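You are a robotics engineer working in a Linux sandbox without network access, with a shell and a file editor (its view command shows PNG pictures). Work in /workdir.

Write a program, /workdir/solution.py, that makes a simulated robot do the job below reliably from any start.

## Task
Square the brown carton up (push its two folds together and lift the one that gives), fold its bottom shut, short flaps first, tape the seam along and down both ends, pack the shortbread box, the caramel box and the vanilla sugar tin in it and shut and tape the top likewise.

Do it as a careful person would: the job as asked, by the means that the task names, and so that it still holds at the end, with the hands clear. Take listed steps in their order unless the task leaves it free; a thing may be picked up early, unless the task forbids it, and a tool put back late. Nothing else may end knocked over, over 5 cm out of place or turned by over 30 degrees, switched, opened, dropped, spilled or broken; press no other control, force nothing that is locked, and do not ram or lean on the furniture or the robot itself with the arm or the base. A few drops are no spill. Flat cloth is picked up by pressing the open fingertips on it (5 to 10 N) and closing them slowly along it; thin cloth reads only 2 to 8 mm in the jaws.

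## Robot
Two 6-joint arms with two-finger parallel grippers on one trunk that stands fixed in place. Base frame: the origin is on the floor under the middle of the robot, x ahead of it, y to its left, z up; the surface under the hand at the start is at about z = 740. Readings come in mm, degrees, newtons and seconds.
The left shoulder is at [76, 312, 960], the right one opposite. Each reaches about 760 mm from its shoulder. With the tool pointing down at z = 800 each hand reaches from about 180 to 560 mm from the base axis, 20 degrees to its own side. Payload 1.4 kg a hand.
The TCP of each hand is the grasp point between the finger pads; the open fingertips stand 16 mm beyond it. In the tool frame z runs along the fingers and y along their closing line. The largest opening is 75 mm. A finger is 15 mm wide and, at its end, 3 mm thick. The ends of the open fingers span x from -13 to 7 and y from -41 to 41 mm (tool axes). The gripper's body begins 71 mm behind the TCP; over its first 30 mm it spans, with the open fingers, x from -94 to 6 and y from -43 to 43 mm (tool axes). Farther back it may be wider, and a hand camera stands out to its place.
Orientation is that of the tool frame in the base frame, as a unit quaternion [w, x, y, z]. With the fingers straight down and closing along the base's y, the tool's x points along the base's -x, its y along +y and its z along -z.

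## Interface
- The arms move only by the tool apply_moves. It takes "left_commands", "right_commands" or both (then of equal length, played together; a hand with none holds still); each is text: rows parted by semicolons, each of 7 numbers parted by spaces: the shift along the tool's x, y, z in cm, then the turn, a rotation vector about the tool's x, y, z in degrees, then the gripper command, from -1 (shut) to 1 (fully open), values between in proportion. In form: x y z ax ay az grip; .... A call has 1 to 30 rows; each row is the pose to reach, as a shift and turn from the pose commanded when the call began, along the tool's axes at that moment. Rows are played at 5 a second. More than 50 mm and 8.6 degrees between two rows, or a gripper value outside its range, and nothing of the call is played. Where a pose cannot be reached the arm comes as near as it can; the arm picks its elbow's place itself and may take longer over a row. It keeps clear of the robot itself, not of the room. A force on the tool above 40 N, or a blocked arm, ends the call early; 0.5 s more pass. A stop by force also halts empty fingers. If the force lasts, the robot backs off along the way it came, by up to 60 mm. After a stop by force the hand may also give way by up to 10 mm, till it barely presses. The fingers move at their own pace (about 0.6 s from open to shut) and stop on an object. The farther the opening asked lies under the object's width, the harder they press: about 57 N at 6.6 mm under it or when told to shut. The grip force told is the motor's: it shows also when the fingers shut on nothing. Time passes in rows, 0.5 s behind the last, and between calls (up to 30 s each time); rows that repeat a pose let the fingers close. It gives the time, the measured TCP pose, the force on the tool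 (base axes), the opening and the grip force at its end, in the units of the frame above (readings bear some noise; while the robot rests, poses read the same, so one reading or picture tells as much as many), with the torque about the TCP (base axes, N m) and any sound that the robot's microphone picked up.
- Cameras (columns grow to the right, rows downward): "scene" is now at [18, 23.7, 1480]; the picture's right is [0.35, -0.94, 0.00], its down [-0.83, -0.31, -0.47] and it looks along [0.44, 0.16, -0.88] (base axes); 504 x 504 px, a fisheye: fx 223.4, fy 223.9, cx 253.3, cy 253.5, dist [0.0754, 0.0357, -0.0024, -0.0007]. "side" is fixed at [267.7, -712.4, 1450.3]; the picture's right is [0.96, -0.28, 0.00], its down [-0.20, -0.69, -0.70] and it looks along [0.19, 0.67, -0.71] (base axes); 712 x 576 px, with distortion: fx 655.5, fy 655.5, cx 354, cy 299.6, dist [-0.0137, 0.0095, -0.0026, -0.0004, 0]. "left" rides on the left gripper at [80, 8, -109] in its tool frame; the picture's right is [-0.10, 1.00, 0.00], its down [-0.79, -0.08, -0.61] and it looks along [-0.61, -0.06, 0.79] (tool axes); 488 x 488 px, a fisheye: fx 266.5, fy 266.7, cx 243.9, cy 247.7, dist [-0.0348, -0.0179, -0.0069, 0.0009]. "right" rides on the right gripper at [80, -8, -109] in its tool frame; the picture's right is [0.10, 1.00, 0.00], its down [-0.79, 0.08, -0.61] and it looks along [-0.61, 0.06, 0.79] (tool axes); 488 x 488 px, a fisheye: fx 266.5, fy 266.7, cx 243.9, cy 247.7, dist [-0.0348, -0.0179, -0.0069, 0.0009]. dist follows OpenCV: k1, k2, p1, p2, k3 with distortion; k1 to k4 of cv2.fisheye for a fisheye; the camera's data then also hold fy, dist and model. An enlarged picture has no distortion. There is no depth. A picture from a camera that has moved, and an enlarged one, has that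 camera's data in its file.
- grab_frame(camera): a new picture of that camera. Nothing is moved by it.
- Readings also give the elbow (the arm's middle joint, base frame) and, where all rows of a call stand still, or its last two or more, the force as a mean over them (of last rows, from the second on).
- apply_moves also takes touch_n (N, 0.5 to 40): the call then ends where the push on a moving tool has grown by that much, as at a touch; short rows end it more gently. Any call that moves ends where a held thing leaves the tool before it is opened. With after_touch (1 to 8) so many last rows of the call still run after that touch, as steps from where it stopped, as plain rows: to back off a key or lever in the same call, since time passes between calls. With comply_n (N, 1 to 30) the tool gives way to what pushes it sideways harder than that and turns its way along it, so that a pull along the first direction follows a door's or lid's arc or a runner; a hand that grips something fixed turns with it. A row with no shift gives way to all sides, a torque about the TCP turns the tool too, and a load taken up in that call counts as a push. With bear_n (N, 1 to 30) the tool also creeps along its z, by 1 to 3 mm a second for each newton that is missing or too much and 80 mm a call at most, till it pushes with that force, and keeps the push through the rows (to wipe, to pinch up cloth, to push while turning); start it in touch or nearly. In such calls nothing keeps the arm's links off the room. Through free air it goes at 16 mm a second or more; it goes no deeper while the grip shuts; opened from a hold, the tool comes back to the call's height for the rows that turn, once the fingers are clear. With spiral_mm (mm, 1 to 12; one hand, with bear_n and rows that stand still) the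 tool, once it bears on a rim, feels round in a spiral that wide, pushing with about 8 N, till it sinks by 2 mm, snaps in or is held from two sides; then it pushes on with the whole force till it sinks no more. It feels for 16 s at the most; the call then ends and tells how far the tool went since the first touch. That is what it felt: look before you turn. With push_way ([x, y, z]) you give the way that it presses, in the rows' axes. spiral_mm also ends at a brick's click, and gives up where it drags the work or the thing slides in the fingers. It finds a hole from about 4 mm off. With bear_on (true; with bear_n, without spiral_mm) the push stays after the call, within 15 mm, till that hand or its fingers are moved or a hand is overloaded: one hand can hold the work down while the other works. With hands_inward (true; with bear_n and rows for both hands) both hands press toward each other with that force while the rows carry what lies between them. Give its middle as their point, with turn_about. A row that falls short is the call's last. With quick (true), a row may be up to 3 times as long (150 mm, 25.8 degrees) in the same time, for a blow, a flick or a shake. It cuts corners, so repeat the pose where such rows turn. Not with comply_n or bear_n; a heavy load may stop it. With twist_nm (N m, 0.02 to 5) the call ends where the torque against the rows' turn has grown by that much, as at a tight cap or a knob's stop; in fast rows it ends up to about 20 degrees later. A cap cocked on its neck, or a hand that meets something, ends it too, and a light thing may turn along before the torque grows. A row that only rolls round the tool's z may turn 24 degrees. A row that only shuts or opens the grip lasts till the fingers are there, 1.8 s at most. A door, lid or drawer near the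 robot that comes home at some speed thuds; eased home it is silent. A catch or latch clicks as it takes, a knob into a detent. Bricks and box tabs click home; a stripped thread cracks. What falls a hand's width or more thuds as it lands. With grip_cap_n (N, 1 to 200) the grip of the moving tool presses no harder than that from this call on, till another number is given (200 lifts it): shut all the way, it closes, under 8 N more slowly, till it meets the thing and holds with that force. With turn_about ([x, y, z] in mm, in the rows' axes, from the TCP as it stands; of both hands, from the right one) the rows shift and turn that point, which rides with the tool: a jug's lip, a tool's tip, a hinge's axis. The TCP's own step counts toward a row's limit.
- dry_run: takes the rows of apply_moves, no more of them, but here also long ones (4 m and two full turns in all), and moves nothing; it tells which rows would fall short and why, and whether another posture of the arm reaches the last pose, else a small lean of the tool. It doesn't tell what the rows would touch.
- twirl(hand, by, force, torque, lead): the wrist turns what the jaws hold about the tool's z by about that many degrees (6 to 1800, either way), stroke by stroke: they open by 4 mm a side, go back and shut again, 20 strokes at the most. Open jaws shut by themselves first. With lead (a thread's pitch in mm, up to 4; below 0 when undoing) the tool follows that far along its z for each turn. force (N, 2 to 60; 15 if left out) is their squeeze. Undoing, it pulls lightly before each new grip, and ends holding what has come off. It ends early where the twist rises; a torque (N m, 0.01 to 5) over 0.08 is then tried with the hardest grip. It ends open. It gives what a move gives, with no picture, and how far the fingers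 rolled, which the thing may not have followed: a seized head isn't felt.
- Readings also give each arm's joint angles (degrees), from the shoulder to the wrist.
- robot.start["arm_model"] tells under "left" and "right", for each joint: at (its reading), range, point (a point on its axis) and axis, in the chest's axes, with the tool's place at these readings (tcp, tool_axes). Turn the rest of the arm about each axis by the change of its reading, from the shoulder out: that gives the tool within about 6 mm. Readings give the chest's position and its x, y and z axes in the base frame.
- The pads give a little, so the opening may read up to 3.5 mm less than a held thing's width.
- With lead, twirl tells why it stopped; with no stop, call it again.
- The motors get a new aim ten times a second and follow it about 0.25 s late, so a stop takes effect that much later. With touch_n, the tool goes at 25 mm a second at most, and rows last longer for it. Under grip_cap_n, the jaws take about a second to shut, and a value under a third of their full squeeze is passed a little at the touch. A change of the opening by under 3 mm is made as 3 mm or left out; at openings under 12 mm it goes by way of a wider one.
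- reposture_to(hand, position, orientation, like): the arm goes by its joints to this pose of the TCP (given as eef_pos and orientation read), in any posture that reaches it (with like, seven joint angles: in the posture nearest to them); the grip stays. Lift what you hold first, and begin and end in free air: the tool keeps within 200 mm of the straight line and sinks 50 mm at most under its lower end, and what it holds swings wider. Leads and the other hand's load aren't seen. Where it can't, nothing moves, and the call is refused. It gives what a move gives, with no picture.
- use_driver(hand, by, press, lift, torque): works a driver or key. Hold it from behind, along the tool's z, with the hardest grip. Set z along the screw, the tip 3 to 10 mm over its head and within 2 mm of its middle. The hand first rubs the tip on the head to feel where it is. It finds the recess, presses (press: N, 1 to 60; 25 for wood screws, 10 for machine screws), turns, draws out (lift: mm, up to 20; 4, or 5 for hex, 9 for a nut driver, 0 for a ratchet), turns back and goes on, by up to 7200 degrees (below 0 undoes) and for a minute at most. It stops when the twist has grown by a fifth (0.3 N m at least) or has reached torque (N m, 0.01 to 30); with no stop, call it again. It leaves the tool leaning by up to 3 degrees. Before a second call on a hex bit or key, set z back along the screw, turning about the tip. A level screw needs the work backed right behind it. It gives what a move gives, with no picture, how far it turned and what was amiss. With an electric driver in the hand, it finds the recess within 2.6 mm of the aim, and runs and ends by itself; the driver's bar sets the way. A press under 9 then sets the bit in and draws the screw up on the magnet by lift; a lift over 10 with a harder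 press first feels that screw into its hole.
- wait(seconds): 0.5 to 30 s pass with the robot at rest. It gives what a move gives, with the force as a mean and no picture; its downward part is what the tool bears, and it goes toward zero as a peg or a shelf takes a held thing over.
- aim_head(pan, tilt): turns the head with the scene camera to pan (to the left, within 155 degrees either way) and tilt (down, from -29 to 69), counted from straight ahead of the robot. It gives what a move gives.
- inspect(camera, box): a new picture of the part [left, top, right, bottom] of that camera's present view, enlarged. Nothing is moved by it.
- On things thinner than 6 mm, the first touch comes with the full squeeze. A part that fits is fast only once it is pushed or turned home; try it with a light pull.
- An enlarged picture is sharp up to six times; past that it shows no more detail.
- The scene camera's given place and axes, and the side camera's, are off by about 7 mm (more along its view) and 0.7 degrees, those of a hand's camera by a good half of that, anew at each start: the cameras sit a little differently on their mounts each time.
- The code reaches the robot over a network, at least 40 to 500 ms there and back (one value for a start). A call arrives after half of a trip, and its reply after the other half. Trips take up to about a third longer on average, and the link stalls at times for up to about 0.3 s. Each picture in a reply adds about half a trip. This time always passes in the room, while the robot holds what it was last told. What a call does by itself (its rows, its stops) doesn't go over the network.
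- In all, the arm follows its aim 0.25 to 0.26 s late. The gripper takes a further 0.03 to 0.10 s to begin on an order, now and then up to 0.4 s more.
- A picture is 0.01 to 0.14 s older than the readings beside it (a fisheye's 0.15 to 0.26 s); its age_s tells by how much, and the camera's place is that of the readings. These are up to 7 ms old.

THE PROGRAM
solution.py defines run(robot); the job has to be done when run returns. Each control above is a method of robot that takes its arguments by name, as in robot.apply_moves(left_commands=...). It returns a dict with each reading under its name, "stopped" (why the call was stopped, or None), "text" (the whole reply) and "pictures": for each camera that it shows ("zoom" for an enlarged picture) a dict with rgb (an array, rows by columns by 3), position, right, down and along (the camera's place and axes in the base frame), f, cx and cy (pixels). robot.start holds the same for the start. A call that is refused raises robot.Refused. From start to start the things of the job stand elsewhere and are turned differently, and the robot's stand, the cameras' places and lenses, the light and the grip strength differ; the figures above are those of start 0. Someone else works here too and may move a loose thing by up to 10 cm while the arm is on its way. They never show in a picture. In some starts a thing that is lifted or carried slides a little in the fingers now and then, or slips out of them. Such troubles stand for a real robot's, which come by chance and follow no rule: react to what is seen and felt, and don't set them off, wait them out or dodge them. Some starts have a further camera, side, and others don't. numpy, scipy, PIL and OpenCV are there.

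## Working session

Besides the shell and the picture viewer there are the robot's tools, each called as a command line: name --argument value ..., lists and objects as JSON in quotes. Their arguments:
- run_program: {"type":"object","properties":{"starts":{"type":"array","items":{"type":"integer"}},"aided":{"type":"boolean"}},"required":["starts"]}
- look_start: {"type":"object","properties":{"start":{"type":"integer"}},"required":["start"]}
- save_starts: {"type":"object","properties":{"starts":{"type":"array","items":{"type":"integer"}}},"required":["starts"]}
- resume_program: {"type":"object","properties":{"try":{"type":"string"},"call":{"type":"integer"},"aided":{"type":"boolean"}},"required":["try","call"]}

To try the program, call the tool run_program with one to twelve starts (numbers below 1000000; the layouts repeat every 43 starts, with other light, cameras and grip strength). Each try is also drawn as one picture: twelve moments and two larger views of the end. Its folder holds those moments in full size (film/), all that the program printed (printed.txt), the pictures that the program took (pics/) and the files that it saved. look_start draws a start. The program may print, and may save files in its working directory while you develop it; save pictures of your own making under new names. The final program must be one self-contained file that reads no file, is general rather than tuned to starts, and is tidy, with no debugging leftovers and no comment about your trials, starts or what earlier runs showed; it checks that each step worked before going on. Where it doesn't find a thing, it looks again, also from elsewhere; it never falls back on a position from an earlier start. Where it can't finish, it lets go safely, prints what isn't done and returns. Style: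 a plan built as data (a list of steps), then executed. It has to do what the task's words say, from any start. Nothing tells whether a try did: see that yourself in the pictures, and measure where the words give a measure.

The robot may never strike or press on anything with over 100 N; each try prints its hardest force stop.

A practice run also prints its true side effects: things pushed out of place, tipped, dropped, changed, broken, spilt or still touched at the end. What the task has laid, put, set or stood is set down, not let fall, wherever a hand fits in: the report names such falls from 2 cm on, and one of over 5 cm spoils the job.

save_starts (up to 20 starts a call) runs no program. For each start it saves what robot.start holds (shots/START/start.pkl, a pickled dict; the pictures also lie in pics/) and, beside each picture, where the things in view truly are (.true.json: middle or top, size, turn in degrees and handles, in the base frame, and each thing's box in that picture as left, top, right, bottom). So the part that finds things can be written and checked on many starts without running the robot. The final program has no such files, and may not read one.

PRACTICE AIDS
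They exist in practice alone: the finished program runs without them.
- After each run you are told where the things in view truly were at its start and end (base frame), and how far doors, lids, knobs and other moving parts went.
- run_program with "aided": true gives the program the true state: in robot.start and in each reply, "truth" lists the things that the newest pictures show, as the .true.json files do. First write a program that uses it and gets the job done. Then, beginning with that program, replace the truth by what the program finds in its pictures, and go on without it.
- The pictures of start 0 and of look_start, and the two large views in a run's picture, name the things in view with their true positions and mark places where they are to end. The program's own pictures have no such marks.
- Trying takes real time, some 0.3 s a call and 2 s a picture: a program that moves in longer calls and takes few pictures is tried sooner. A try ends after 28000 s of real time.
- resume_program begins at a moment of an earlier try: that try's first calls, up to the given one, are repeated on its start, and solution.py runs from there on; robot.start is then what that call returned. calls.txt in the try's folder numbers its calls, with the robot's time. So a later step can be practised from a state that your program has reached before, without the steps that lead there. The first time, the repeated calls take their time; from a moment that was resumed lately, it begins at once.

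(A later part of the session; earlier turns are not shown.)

```bash
cd /workdir/runs; for d in 114_start3 114_start8 115_start10 115_start17 115_start45 116_start18 116_start95 118_*; do echo $d $(grep "^   flaps" $d/printed.txt | tr -d ' ' | tr '\n' ' ') $(awk '/^== 17/{on=1} on&&/^folded/{print; exit}' $d/printed.txt | sed 's/.*rb=9.//') $(awk '/^== 5 /{on=1} on&&/^folded/{print; exit}' $d/printed.txt | sed 's/.*t90//'); done; grep -c TROUBLE 118_*/printed.txt; grep -h -B1 TROUBLE 118_start{54,15,28}/printed.txt | cut -c1-150
```

```text
114_start3 flaps(0,2,2,-4)86 flaps(2,2,0,-6)90 ft=-7 lt=125 lw=87 bb=-3 lb=132 lw=87
114_start8 flaps(0,2,0,-6)86 flaps(0,0,0,-4)90 ft=-6 lt=126 lw=88 bb=-3 lb=133 lw=89
115_start10 flaps(0,2,0,-4)86 flaps(0,2,2,-6)90 ft=-6 lt=124 lw=87 bb=-4 lb=132 lw=87
115_start17 flaps(0,0,2,-2)86 flaps(-2,-2,4,0)90 ft=-5 lt=124 lw=87 bb=-2 lb=132 lw=88
115_start45 flaps(0,0,6,-10)78 flaps(0,0,4,-2)90 ft=-9 lt=123 lw=87 bb=-11 lb=131 lw=87
116_start18 flaps(0,0,0,-8)82 flaps(0,2,0,-6)90 ft=-9 lt=126 lw=87 bb=-9 lb=133 lw=87
116_start95 flaps(2,-2,4,-4)82 flaps(0,0,4,2)90 lt=122 lw=87 bb=-8 lb=135 lw=87
118_start15 flaps(0,0,2,-4)82 flaps(2,-2,2,0)90 ft=-7 lt=124 lw=87 bb=-8 lb=129 lw=88
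118_start22 flaps(2,0,2,-4)86 flaps(-2,6,4,-4)90 bt=3 ft=-7 lt=2 lw=89 bb=-4 lb=132 lw=87
118_start28 flaps(-2,0,2,2)82 flaps(0,0,4,-2)90 ft=-7 lt=125 lw=89 lb=77 lw=87
118_start54 flaps(2,0,2,2)82 flaps(-4,0,8,-2)90 ft=-6 lt=126 lw=87 lb=128 lw=87
118_start15/printed.txt:1
118_start22/printed.txt:7
118_start28/printed.txt:1
118_start54/printed.txt:2
 <> c(531 -182 792) y-51 t90 bb=90 fb=90 lb=90 rb=90 ft=-6 lt=69 rt=66 lw=87 
TROUBLE Trouble('the flap does not stay down') @ ['fold']
--
  see tape gun (565 -539 39) sc 0.68  err (3.4 -4.0 3.0)
TROUBLE Trouble("out of the right arm's reach") @ ['tape', 'take_gun', 'hover', 'travel']
--
   ! 346 stopped in row 6 (right hand): the held thing left the tool; the commanded pose is now the measured one
TROUBLE Trouble('the right arm was stopped on its way') @ ['pack', 'approach', 'go_there', 'travel']
--
 <> c(330 -264 866) y-69 t90 lb=39 rb=72 lw=87 
TROUBLE Trouble('the flap does not stay level') @ ['crimp']
```

```bash
cd /workdir/runs; awk '/^== 11/{on=1} /^== 12/{on=0} on' 118_start22/printed.txt | grep -v "refind\|goods\|^clamp\|grip\|see tape" | cut -c1-170 | head -40; echo; awk '/^== 5/{on=1} /^== 9/{on=0} on' 118_start28/printed.txt | grep -v "^  plan" | cut -c1-150 | head -50
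```

```text
== 11 tape the bottom along and down both ends [0] call 215 t 610 cpu 47
  plan taping ('1', (15, (50, -20), (0, 60, -78)))
  plan sealing_place [450.0 -210.0 916.5 | x -0.64 0.77 0.00]
  plan towing ('15', 64.0, ['right'])
  see carton (383 -277 137) sc 0.42 sk88  err (1.2 -4.1 -1.2)
   tow lag ['(26 18 -0)']
tow     R(429 -222 928) F(-5 -3 15) o64.8 <> c(364 -287 891) y-43 t102 bb=82 fb=90 lb=91 rb=92 bt=13 lw=87 
   tow lag ['(13 4 -0)']
tow     R(443 -208 933) F(-6 -2 16) o64.8 <> c(373 -277 901) y-43 t107 bb=73 fb=90 lb=91 rb=92 bt=12 lw=87 
   tow lag ['(1 -4 -0)']
tow     R(454 -200 934) F(-4 -1 15) o64.8 <> c(381 -271 907) y-43 t110 bb=66 fb=90 lb=91 rb=92 bt=11 rt=2 lw=88 
  see carton (381 -274 137) sc 0.39 sk88  err (-1.0 -0.0 -0.1)
  plan taping ('5', (15, (50, -20), (0, 60, -78)))
  plan taping ('5', (15, (50, -20), (0, 60, -78)))
  plan parking ('11', ([367.0 -608.4 778.0 | x 0.98 0.18 0.00],))
  plan taping ('5', (15, (50, -20), (0, 60, -78)))
  see carton (381 -271 137) sc 0.34 sk88  err (-1.0 2.7 0.5)
hold    L(319 -219 917) F(-1 -0 13) o24.6
 <> c(327 -328 866) y-43 t90 bb=90 fb=90 lb=92 rb=92 bt=6 lw=89 
   at (81 4 1)
   roll (-123, -5, 105, 5, 0) rr roller(-120 4 -10) slant 106 F(-5 1 -5)
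   roll (-55, 16, 80, 1, 7) rr roller(-43 -0 14) slant 82 F(-2 0 3)
   roll (95, 16, 38, 1, 7) rrrrrrr roller(98 -3 13) slant 39 F(-0 1 3)
   roll (123, 6, 38, 0, 2)  roller(128 -1 -1) slant 39 F(0 -1 -3)
   roll (123, -58, 38, -7, 1) rr roller(112 17 -62) slant 36 F(6 1 -3)
   ! 281 heard: snap
   roll (123, -58, 57, -5, 0) s roller(110 -1 -51) slant 54 F(5 -1 -4)
   roll (160, 40, 55, 0, 0)  roller(158 -3 43) slant 54 F(-1 0 -6)
  see carton (395 -271 143) sc 0.31 sk88  err (1.7 -2.8 -0.0)
   tape (0.44 0.40 0.41 0.37 0.29 0.32 0.27 0.20 0.18)
   tape (0.44 0.40 0.41 0.37 0.29 0.32 0.27 0.20 0.18)
   tape (0.76 0.71 0.81)

== 5 fold the bottom's left short flap [0] call 140 t 334 cpu 41
  see carton (394 -216 111) sc 0.39 sk82  err (2.8 -0.5 0.6)
folded  R(398 -130 917) F(-1 3 14) <> c(324 -260 866) y-72 t90 lb=77 lw=87 
  see carton (403 -254 109) sc 0.31 (retry 0.18) sk86  err (1.2 0.6 0.7)
   rest (84, 0, 2, 2) 86.0
 <> c(327 -275 866) y-72 t90 lb=41 lw=86 
== 6 fold the bottom's right short flap [0] call 152 t 370 cpu 45
  see carton (403 -254 109) sc 0.33 sk86  err (1.2 0.6 0.5)
folded  R(432 -304 878) F(1 -0 4) <> c(322 -264 866) y-72 t90 lb=41 rb=134 lw=88 
  see carton (403 -256 108) sc 0.19 (retry 0.18) sk86  err (2.2 -0.4 1.0)
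   rest (84, 0, 76, 2) 86.0
 <> c(326 -275 866) y-73 t90 lb=32 rb=73 lw=87 
== 7 pinch the bottom's left short flap level [0] call 163 t 402 cpu 49
  see carton (403 -256 108) sc 0.26 sk86  err (2.2 -0.4 1.0)
level   R(352 -161 912) F(1 0 -0) <> c(326 -275 866) y-73 t90 lb=32 rb=73 lw=87 
deep    R(352 -165 887) F(-1 0 5) o56.4 <> c(323 -263 873) y-73 t90 lb=48 rb=73 lw=87 
   d 30 gf 16        R(350 -163 887) F(2 0 6) o52.7 <> c(326 -263 873) y-71 t90 lb=49 rb=73 lw=88 
   d 30 gf 16        R(350 -163 887) F(0 -0 7) o52.7 <> c(326 -263 873) y-71 t90 lb=49 rb=73 lw=88 
   d 30 gf 15        R(350 -163 886) F(1 -0 7) o52.4 <> c(326 -263 873) y-71 t90 lb=49 rb=73 lw=88 
  see carton (405 -239 112) sc 0.34 sk86  err (1.9 0.1 1.0)
   rest (40, 0, 76, 2) 86.0
 <> c(330 -264 866) y-69 t90 lb=39 rb=72 lw=87 
TROUBLE Trouble('the flap does not stay level') @ ['crimp']
 <> c(330 -264 866) y-69 t90 lb=39 rb=72 lw=87 
  see carton (404 -239 112) sc 0.33 sk86  err (1.3 0.7 1.0)
== 7 pinch the bottom's left short flap level [1] call 182 t 453 cpu 50
  see carton (405 -239 112) sc 0.33 sk86  err (1.9 0.1 1.0)
level   R(354 -152 917) F(1 -2 3) <> c(324 -248 879) y-69 t90 lb=92 rb=72 lw=87 
deep    R(349 -139 899) F(-0 -0 13) o55.9 <> c(313 -225 878) y-71 t90 lb=132 rb=72 lw=87 
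   d 17 gf 0        R(350 -153 883) F(1 0 3) o19.6 <> c(315 -236 866) y-71 t90 lb=135 rb=72 lw=87 
   d 34 gf 0        R(350 -153 883) F(1 -1 3) o19.6 <> c(315 -236 866) y-71 t90 lb=135 rb=72 lw=87 
   d 34 gf 0        R(350 -153 883) F(-1 -0 3) o19.6 <> c(315 -236 866) y-71 t90 lb=135 rb=72 lw=87 
  see carton (374 -188 104) sc 0.37 (retry 0.01) sk86  err (1.3 0.2 0.3)
   rest (85, 0, 76, 2) 86.0
 <> c(297 -203 866) y-77 t90 lb=80 rb=72 lw=87 
== 8 pinch the bottom's right short flap level [0] call 196 t 495 cpu 53
  see carton (374 -188 104) sc 0.34 sk86  err (1.3 0.2 0.3)
level   R(380 -294 914) F(1 2 3) <> c(297 -203 866) y-77 t90 lb=80 rb=90 lw=87 
deep    R(379 -293 885) F(1 -0 3) o55.7 <> c(298 -210 866) y-76 t90 lb=80 rb=126 lw=87 
   !stop 201 stopped in row 2 (right hand): the held thing left the tool; the comma
        L(200 560 985) F(0 0 -0) o12.0 R(379 -293 883) F(-0 -1 0) o32.0 <> c(296 -212 866) y-75 t90 lb=79 rb=137 lw=88 
   ! 201 stopped in row 2 (right hand): the held thing left the tool; the commanded pose is now the measured one
   d 32 gf 3        R(379 -293 883) F(-0 -1 0) o32.0 <> c(296 -212 866) y-75 t90 lb=79 rb=137 lw=88 
   d 33 gf 4        R(379 -293 883) F(1 -1 0) o20.5 <> c(294 -208 867) y-74 t90 lb=79 rb=150 lw=88 
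   d 33 gf 4        R(379 -293 883) F(0 -0 0) o20.5 <> c(294 -208 867) y-74 t90 lb=79 rb=150 lw=88 
   anchor right True (2 1)
  see carton (370 -198 107) sc 0.28 sk86  err (0.9 0.2 0.2)
   rest (85, 0, 100, 2) 86.0
 <> c(295 -217 866) y-73 t90 lb=79 rb=91 lw=88 
```

```bash
cd /workdir/runs; grep -B14 -A16 "TROUBLE.*stay down" 118_start15/printed.txt | cut -c1-150; echo; grep -B8 -A22 "TROUBLE.*stopped on" 118_start54/printed.txt | cut -c1-150
```

```text
(no output)
```

```bash
cd /workdir/runs; grep -B12 -A12 "TROUBLE.*stay down" 118_start54/printed.txt | grep -v "^  plan" | cut -c1-130; echo; grep -B4 -A20 "TROUBLE.*stopped on" 118_start15/printed.txt | grep -v "^  plan"| cut -c1-130; echo;  awk '/^== 4/{on=1} /^== 11/{on=0} on' 118_start22/printed.txt | grep "^==\|see carton\|plan seal\|plan rais\|^folded\|plan pull" | cut -c1-130
```

```text
  see carton (478 -235 129) sc 0.21 (retry 0.15) sk90  err (4.5 -1.6 -0.5)
   rest (78, 0, -4, -2) 90
 <> c(531 -182 792) y-51 t90 bb=90 fb=90 lb=90 rb=90 ft=-6 lt=69 rt=65 lw=87 
  see carton (469 -234 130) sc 0.21 (retry 0.19) sk90  err (-4.0 -0.2 0.4)
  see carton (469 -234 130) sc 0.21 (retry 0.19) sk90  err (-4.0 -0.2 0.4)
folded  R(492 -290 810) F(-1 0 10) <> c(531 -182 792) y-51 t90 bb=90 fb=90 lb=90 rb=90 ft=-6 lt=93 rt=114 lw=87 
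  see carton (479 -235 130) sc 0.23 (retry 0.14) sk90  err (5.1 -1.6 0.1)
   rest (78, 0, -6, -2) 90
 <> c(531 -182 792) y-51 t90 bb=90 fb=90 lb=90 rb=90 ft=-6 lt=69 rt=66 lw=87 
TROUBLE Trouble('the flap does not stay down') @ ['fold']
 <> c(531 -182 792) y-51 t90 bb=90 fb=90 lb=90 rb=90 ft=-6 lt=69 rt=66 lw=87 
  see carton (470 -234 130) sc 0.22 sk90  err (-3.8 -0.6 0.1)
== 18 fold the top's right short flap [1] call 465 t 1248 cpu 98
  see carton (470 -234 130) sc 0.22 (retry 0.18) sk90  err (-3.8 -0.6 0.4)
folded  R(491 -290 810) F(-0 -0 10) <> c(531 -182 792) y-51 t90 bb=90 fb=90 lb=90 rb=90 ft=-6 lt=91 rt=114 lw=87 
  see carton (481 -237 130) sc 0.23 (retry 0.15) sk90  err (7.1 -3.1 0.6)
   rest (78, 0, -4, -2) 90
 <> c(531 -182 792) y-51 t90 bb=90 fb=90 lb=90 rb=90 ft=-6 lt=69 rt=67 lw=87 

picked  R(395 -8 788) F(1 1 -3) o54.1
   !stop 346 stopped in row 6 (right hand): the held thing left the tool; the comma
        L(203 561 980) F(0 1 -0) R(291 57 930) F(3 1 -0) o9.0 <> c(465 -156 792) y-54 t90 bb=90 fb=90 lb=90 rb=90 ft=-4 lw=87 
   ! 346 stopped in row 6 (right hand): the held thing left the tool; the commanded pose is now the measured one
TROUBLE Trouble('the right arm was stopped on its way') @ ['pack', 'approach', 'go_there', 'travel']
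 <> c(465 -156 792) y-54 t90 bb=90 fb=90 lb=90 rb=90 ft=-4 lw=87 
   anchor right True (3 1)
  see carton (406 -203 126) sc 0.33 sk90  err (0.6 1.2 0.1)
== 14 pack the shortbread box [1] call 355 t 990 cpu 102
  see carton (406 -203 126) sc 0.35 sk90  err (1.2 0.6 0.1)
   inside 0.00
  goods short [np.float64(0.72), np.float64(0.35), np.float64(0.23)] (320 38 768 -22) (320 39 769 158)
   refind 0.77 top 0.78 (320 39 -22) (320 39 769 158)
picked  R(334 30 796) F(-0 0 -2) o54.1
  see carton (406 -203 126) sc 0.31 sk90  err (1.2 0.6 0.1)
down    R(381 -228 774) F(-1 -0 9) o53.8
   inside 0.25
  see carton (402 -208 126) sc 0.26 sk90  err (1.6 0.5 -0.1)
== 15 pack the caramel box [0] call 381 t 1049 cpu 105
  goods caram [np.float64(0.7)] (326 123 766 -70) (326 125 766 110)
   picking 15 (-1, 0, 0, 0)
   refind 0.64 top 0.98 (328 124 -70) (326 125 766 110)

== 4 stand it bottom up [0] call 131 t 287 cpu 30
  plan sealing_place [450.0 -210.0 916.5 | x -0.64 0.77 0.00]
  plan raising ('13', ([450.0 -210.0 916.5 | x -0.64 0.77 0.00], 'left', (1, -60, 24.0), 28, 0))
  see carton (489 -255 3) sc 0.45 sk90 lying err (-2.1 3.3 -1.2)
  see carton (428 -221 130) sc 0.31 sk86  err (-5.7 0.8 0.6)
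== 5 fold the bottom's left short flap [0] call 141 t 325 cpu 35
  see carton (428 -220 130) sc 0.36 sk86  err (-5.5 1.4 0.6)
folded  R(404 -167 880) F(-0 -0 4) <> c(374 -271 866) y-51 t90 bb=-4 lb=132 lw=87 
  see carton (425 -211 130) sc 0.39 sk86  err (-3.8 0.8 0.4)
== 6 fold the bottom's right short flap [0] call 150 t 351 cpu 36
  see carton (426 -211 130) sc 0.42 sk86  err (-3.1 0.8 0.4)
folded  R(468 -256 882) F(0 -1 5) <> c(363 -253 866) y-51 t90 bb=-4 lb=96 rb=127 lw=88 
  see carton (429 -212 131) sc 0.28 sk86  err (-3.3 0.6 1.1)
== 7 pinch the bottom's left short flap level [0] call 159 t 378 cpu 38
  see carton (429 -212 131) sc 0.39 sk86  err (-3.3 0.6 1.1)
  see carton (424 -206 128) sc 0.28 sk86  err (-0.2 -0.5 0.5)
== 8 pinch the bottom's right short flap level [0] call 172 t 416 cpu 39
  see carton (424 -206 128) sc 0.30 sk86  err (-0.2 -0.5 0.5)
  see carton (424 -215 132) sc 0.27 sk86  err (-3.2 0.2 0.7)
== 9 fold the bottom's near long flap [0] call 185 t 453 cpu 40
  see carton (424 -215 133) sc 0.34 sk86  err (-2.6 0.2 1.0)
folded  R(423 -274 917) F(-3 1 16) <> c(371 -262 866) y-48 t90 bb=-4 fb=90 lb=92 rb=92 bt=5 ft=-2 lw=88 
  see carton (443 -205 135) sc 0.35 sk86  err (-2.6 0.4 -0.0)
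== 10 fold the bottom's far long flap [0] call 194 t 503 cpu 42
  see carton (442 -205 135) sc 0.34 sk86  err (-4.0 0.4 -0.0)
folded  R(452 -172 914) F(1 -0 14) <> c(354 -298 866) y-42 t90 bb=49 fb=53 lb=91 rb=92 bt=-3 ft=3 lw=87 
  see carton (395 -252 136) sc 0.23 (retry -0.04) sk86  err (-4.1 0.2 -0.9)
  see carton (398 -254 135) sc 0.36 sk86  err (-1.9 -1.9 -1.2)
folded  R(401 -212 916) F(-1 1 13) <> c(329 -322 866) y-41 t90 bb=90 fb=53 lb=91 rb=92 ft=5 lw=87 
  see carton (383 -276 138) sc 0.38 sk88  err (1.8 -2.7 -0.4)
```

```bash
cd /workdir/dev; grep -n "^== 1[789]" ../runs/118_start54/printed.txt; ls ../runs/118_start54/pics | grep png | awk -F_ '$1>=425 && $1<=470' | tr '\n' ' '; cat see.py | sed -n 1,144p
```

```text
217:== 17 fold the top's left short flap [0] call 411 t 1107 cpu 90
225:== 18 fold the top's right short flap [0] call 420 t 1132 cpu 91
245:== 18 fold the top's right short flap [1] call 465 t 1248 cpu 98
262:== 19 pinch the top's left short flap level [0] call 501 t 1355 cpu 105
428_right.png 430_zoom.png 431_scene.png 432_zoom.png 435_left.png 448_right.png 453_zoom.png 461_right.png 463_zoom.png 465_zoom.png 

# ---------------------------------------------------------------- fitting shapes to pictures

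def outline(corner, u, v, pitch=6.0):
    """Points along a rectangle's rim, each with its direction."""
    return np.vstack([line(corner, corner + u, pitch), line(corner + v, corner + u + v, pitch),
                      line(corner, corner + v, pitch), line(corner + u, corner + u + v, pitch)])


def line(a, b, pitch=6.0):
    a, b = vec(*a), vec(*b)
    n = max(2, int(np.linalg.norm(b - a) / pitch))
    return np.hstack([a + (np.arange(n)[:, None] + 0.5) / n * (b - a), np.tile(unit(b - a), (n, 1))])


def ring(centre, radius, pitch=5.0):
    t = np.arange(0, 2 * math.pi, pitch / radius)
    spokes = np.column_stack([np.cos(t), np.sin(t), 0 * t])
    return np.hstack([vec(*centre) + radius * spokes, np.cross(Z, spokes)])


def block(half, centre=(0, 0, 0)):
    """The six faces of a box, each as a corner and two sides."""
    sides = np.diag(2.0 * vec(*half))
    low = vec(*centre) - half
    return [(low + far * sides[i], sides[i - 1], sides[i - 2]) for i in range(3) for far in (0, 1)]


def unhidden(points, eye, panels):
    """Which points an eye sees past opaque rectangles."""
    seen = np.ones(len(points), bool)
    for corner, u, v in panels:
        normal = unit(np.cross(u, v))
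        own, far = (points - corner) @ normal, (eye - corner) @ normal
        hit = points + (eye - points) * (own / (own - far + 1e-9))[:, None] - corner
        a, b = hit @ u / (u @ u), hit @ v / (v @ v)
        seen &= ~((own * far < 0) & (np.abs(own) > 0.5) & (a > 0) & (a < 1) & (b > 0) & (b < 1))
    return seen


class Shape:
    """Edges to look for and the panels that may hide them, in the thing's own frame; plain panels show no other edges."""

    def __init__(self, panels=(), wire=None, plain=False):
        self.panels, self.plain = list(panels), plain
        wire = np.vstack([outline(*panel) for panel in self.panels]) if wire is None else wire
        self.wire = wire[np.unique(np.round(wire[:, :3] / 2), axis=0, return_index=True)[1]]

    def seen_from(self, eye):
        return self.wire[unhidden(self.wire[:, :3], eye, self.panels)]


def placed(panels, frame):
    return [(frame.at(corner), frame.R @ u, frame.R @ v) for corner, u, v in panels]


class Edges:
    """How clearly a picture shows an edge of each direction at each pixel, from 0 to 1."""

    BINS = 16

    def __init__(self, view):
        self.view = view
        r, g, b = cv2.split(np.log(view.rgb.astype(np.float32) + 10))
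        layers = [cv2.GaussianBlur((r + g + b) / 3, (0, 0), 0.9)]
        layers += [cv2.GaussianBlur(c, (0, 0), 1.2) for c in (1.5 * (r - g), 0.8 * (g - b))]
        du, dv = (np.stack([cv2.Sobel(c, cv2.CV_32F, *d) for c in layers]) for d in ((1, 0), (0, 1)))
        along = [np.linalg.norm(du * math.cos(t) + dv * math.sin(t), axis=0)
                 for t in np.arange(self.BINS) * math.pi / self.BINS]
        grain = np.median(along[0])
        self.sharp = []
        for k in range(self.BINS):
            edge = np.maximum(along[k - self.BINS // 2] - along[k] - 0.5 * grain, 0)
            edge = np.maximum(edge - 0.7 * cv2.GaussianBlur(edge, (0, 0), 3), 0)
            self.sharp.append(edge / (edge + 2.5 * grain))
        self.maps, self.strong = {0: np.array(self.sharp)}, np.max(self.sharp, axis=0) > 0.55

    def spread(self, pixels):
        if pixels not in self.maps:
            disc = cv2.getStructuringElement(cv2.MORPH_ELLIPSE, (2 * pixels + 1,) * 2)
            self.maps[pixels] = np.array([cv2.GaussianBlur(cv2.dilate(cv2.blur(m, (2, 2)), disc), (0, 0), pixels / 2)
                                          for m in self.sharp])
        return self.maps[pixels]

    def at(self, points, directions, slack=0.0):
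        """The mean strength of the edges at those points that can be seen, or within a slack of them."""
        view = self.view
        uv = view.project(points)
        d = view.project(points + directions) - uv
        bins = np.round(np.arctan2(d[..., 1], d[..., 0]) * self.BINS / math.pi) % self.BINS
        pixels = int(round(slack * view.f[0] / np.linalg.norm(points.reshape(-1, 3).mean(0) - view.pose.p)))
        strength = ndimage.map_coordinates(self.spread(pixels), [bins, uv[..., 1], uv[..., 0]], order=int(pixels < 2))
        clear = ndimage.map_coordinates(view.clear, [uv[..., 1], uv[..., 0]], order=0)
        return np.sum(strength * clear, -1) / np.maximum(np.sum(clear, -1), 0.4 * clear.shape[-1] + 1e-9)

    def score(self, wire, frames, slack=0.0):
        """The same for a wire that is put at each row of x, y, z and yaw."""
        scores = []
        for part in np.array_split(frames, 1 + len(frames) * len(wire) // 300000):
            R = Rotation.from_rotvec(np.radians(part[:, 3:]) * Z).as_matrix().transpose(0, 2, 1)
            scores.append(self.at(wire[:, :3] @ R + part[:, None, :3], wire[:, 3:] @ R, slack))
        return np.concatenate(scores)

    def stray(self, panels):
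        """The share of some panels' faces on which the picture has strong edges, away from the panels' rims."""
        view = self.view
        faces = np.zeros_like(view.clear)
        for corner, u, v in panels:
            cv2.fillConvexPoly(faces, view.project(corner + np.array([0 * u, u, u + v, v])).astype(int), 1)
        rims = np.vstack([outline(*panel, 4) for panel in panels])[:, :3]
        radius = round(5 * view.f[0] / np.linalg.norm(rims.mean(0) - view.pose.p))
        for u, v in view.project(rims[unhidden(rims, view.pose.p, panels)]):
            cv2.circle(faces, (int(u), int(v)), radius, 0, -1)
        seen = faces & cv2.erode(view.clear, np.ones((5 * radius + 1,) * 2, np.uint8))
        return np.sum(seen & self.strong) / max(seen.sum(), 0.4 * faces.sum(), 1)


def lattice(shift, shift_step, swing, swing_step):
    steps = [np.arange(-int(span / step + 0.5), int(span / step + 0.5) + 1) * step
             for span, step in ((shift, shift_step), (shift, shift_step), (0, 1), (swing, swing_step))]
    return np.stack(np.meshgrid(*steps), -1).reshape(-1, 4)


def fit(edges, shape, guess, shift, swing, step=6.0):
    """The level pose near a guess at which a shape's edges match a picture best, and how well."""
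    def wire_at(row):
        return shape.seen_from(flat_pose(*row).local(edges.view.pose.p))

    per_mm = math.degrees(1 / np.percentile(np.linalg.norm(shape.wire[:, :2], axis=1), 80))
    rows = vec(*guess.p, guess.yaw) + lattice(shift, step, swing, step * per_mm)
    wire = wire_at(vec(*guess.p, guess.yaw))
    scores = edges.score(wire[::1 + len(wire) // 90], rows, 0.6 * step)
    results = []
    while len(results) < 6 and scores.max() > 0:
        row = rows[scores.argmax()]
        scores[np.max(np.abs(rows - row) / (1, 1, 1, per_mm), axis=1) < 2.1 * step] = 0
        for fine in (step / 2, step / 4, 0.6):
            near = row + lattice(2 * fine, fine, 2 * fine * per_mm, fine * per_mm)
            found = edges.score(wire_at(row), near, 0.6 * fine * (fine > 2))
            row = near[found.argmax()]
        pose = flat_pose(*row)
        results.append((found.max() - (2 * edges.stray(placed(shape.panels, pose)) if shape.plain else 0), pose))
    return max(results, key=lambda result: result[0] - 0.04 * guess.gap(result[1])[1] / swing, default=(0.0, guess))
```

```bash
cd /workdir/dev; ls; wc -l *.py | tail -50; cat parts.txt; cat mk.sh
```

```text
base.py
bench.py
cache
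calib.py
dbg.py
dbg0.py
e.py
ed.py
fake.py
final.py
forms2.py
forms_data.py
job.py
lay.py
lib.py
lint.py
mk.sh
mkworld.py
mkworlds.py
off.py
old
parts.txt
plan.py
pr.sh
q.sh
rig.py
see.py
sheet.py
strokes.py
sub.py
t.py
t2.py
tcal.py
things.py
x_fold.py
x_sq.py
   316 base.py
   242 bench.py
   179 calib.py
   128 dbg.py
     1 dbg0.py
     1 e.py
   162 ed.py
    81 fake.py
    24 final.py
    13 forms2.py
    21 forms_data.py
   623 job.py
    25 lay.py
    53 lib.py
    13 lint.py
    11 mkworld.py
    20 mkworlds.py
    28 off.py
   356 plan.py
   230 rig.py
   144 see.py
    22 sheet.py
   353 strokes.py
     4 sub.py
    13 t.py
    21 t2.py
    17 tcal.py
    78 things.py
    16 x_fold.py
    12 x_sq.py
  3207 total
calib.py see.py things.py strokes.py bench.py plan.py job.py
#!/bin/bash
# usage: mk.sh exp.py [run[_start] checkpoint] -> builds ../solution.py from the parts
cd /workdir/dev
cat base.py rig.py $(cat parts.txt 2>/dev/null) dbg.py > ../solution.py
if [ -n "$2" ]; then r=${2%_*}; s='*'; [[ $2 == *_* ]] && s=${2#*_}; d=$(ls -d /workdir/runs/$(printf %03d $r)_start$s); f=$(find $d -name ck_$3.txt | head -1); echo "RESUME = $(cat $f)" >> ../solution.py; echo "try $(basename $d) call $(grep -o "^{'calls':[0-9]*" $f | cut -d: -f2)"; fi
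cat $1 >> ../solution.py && python3 lint.py
```

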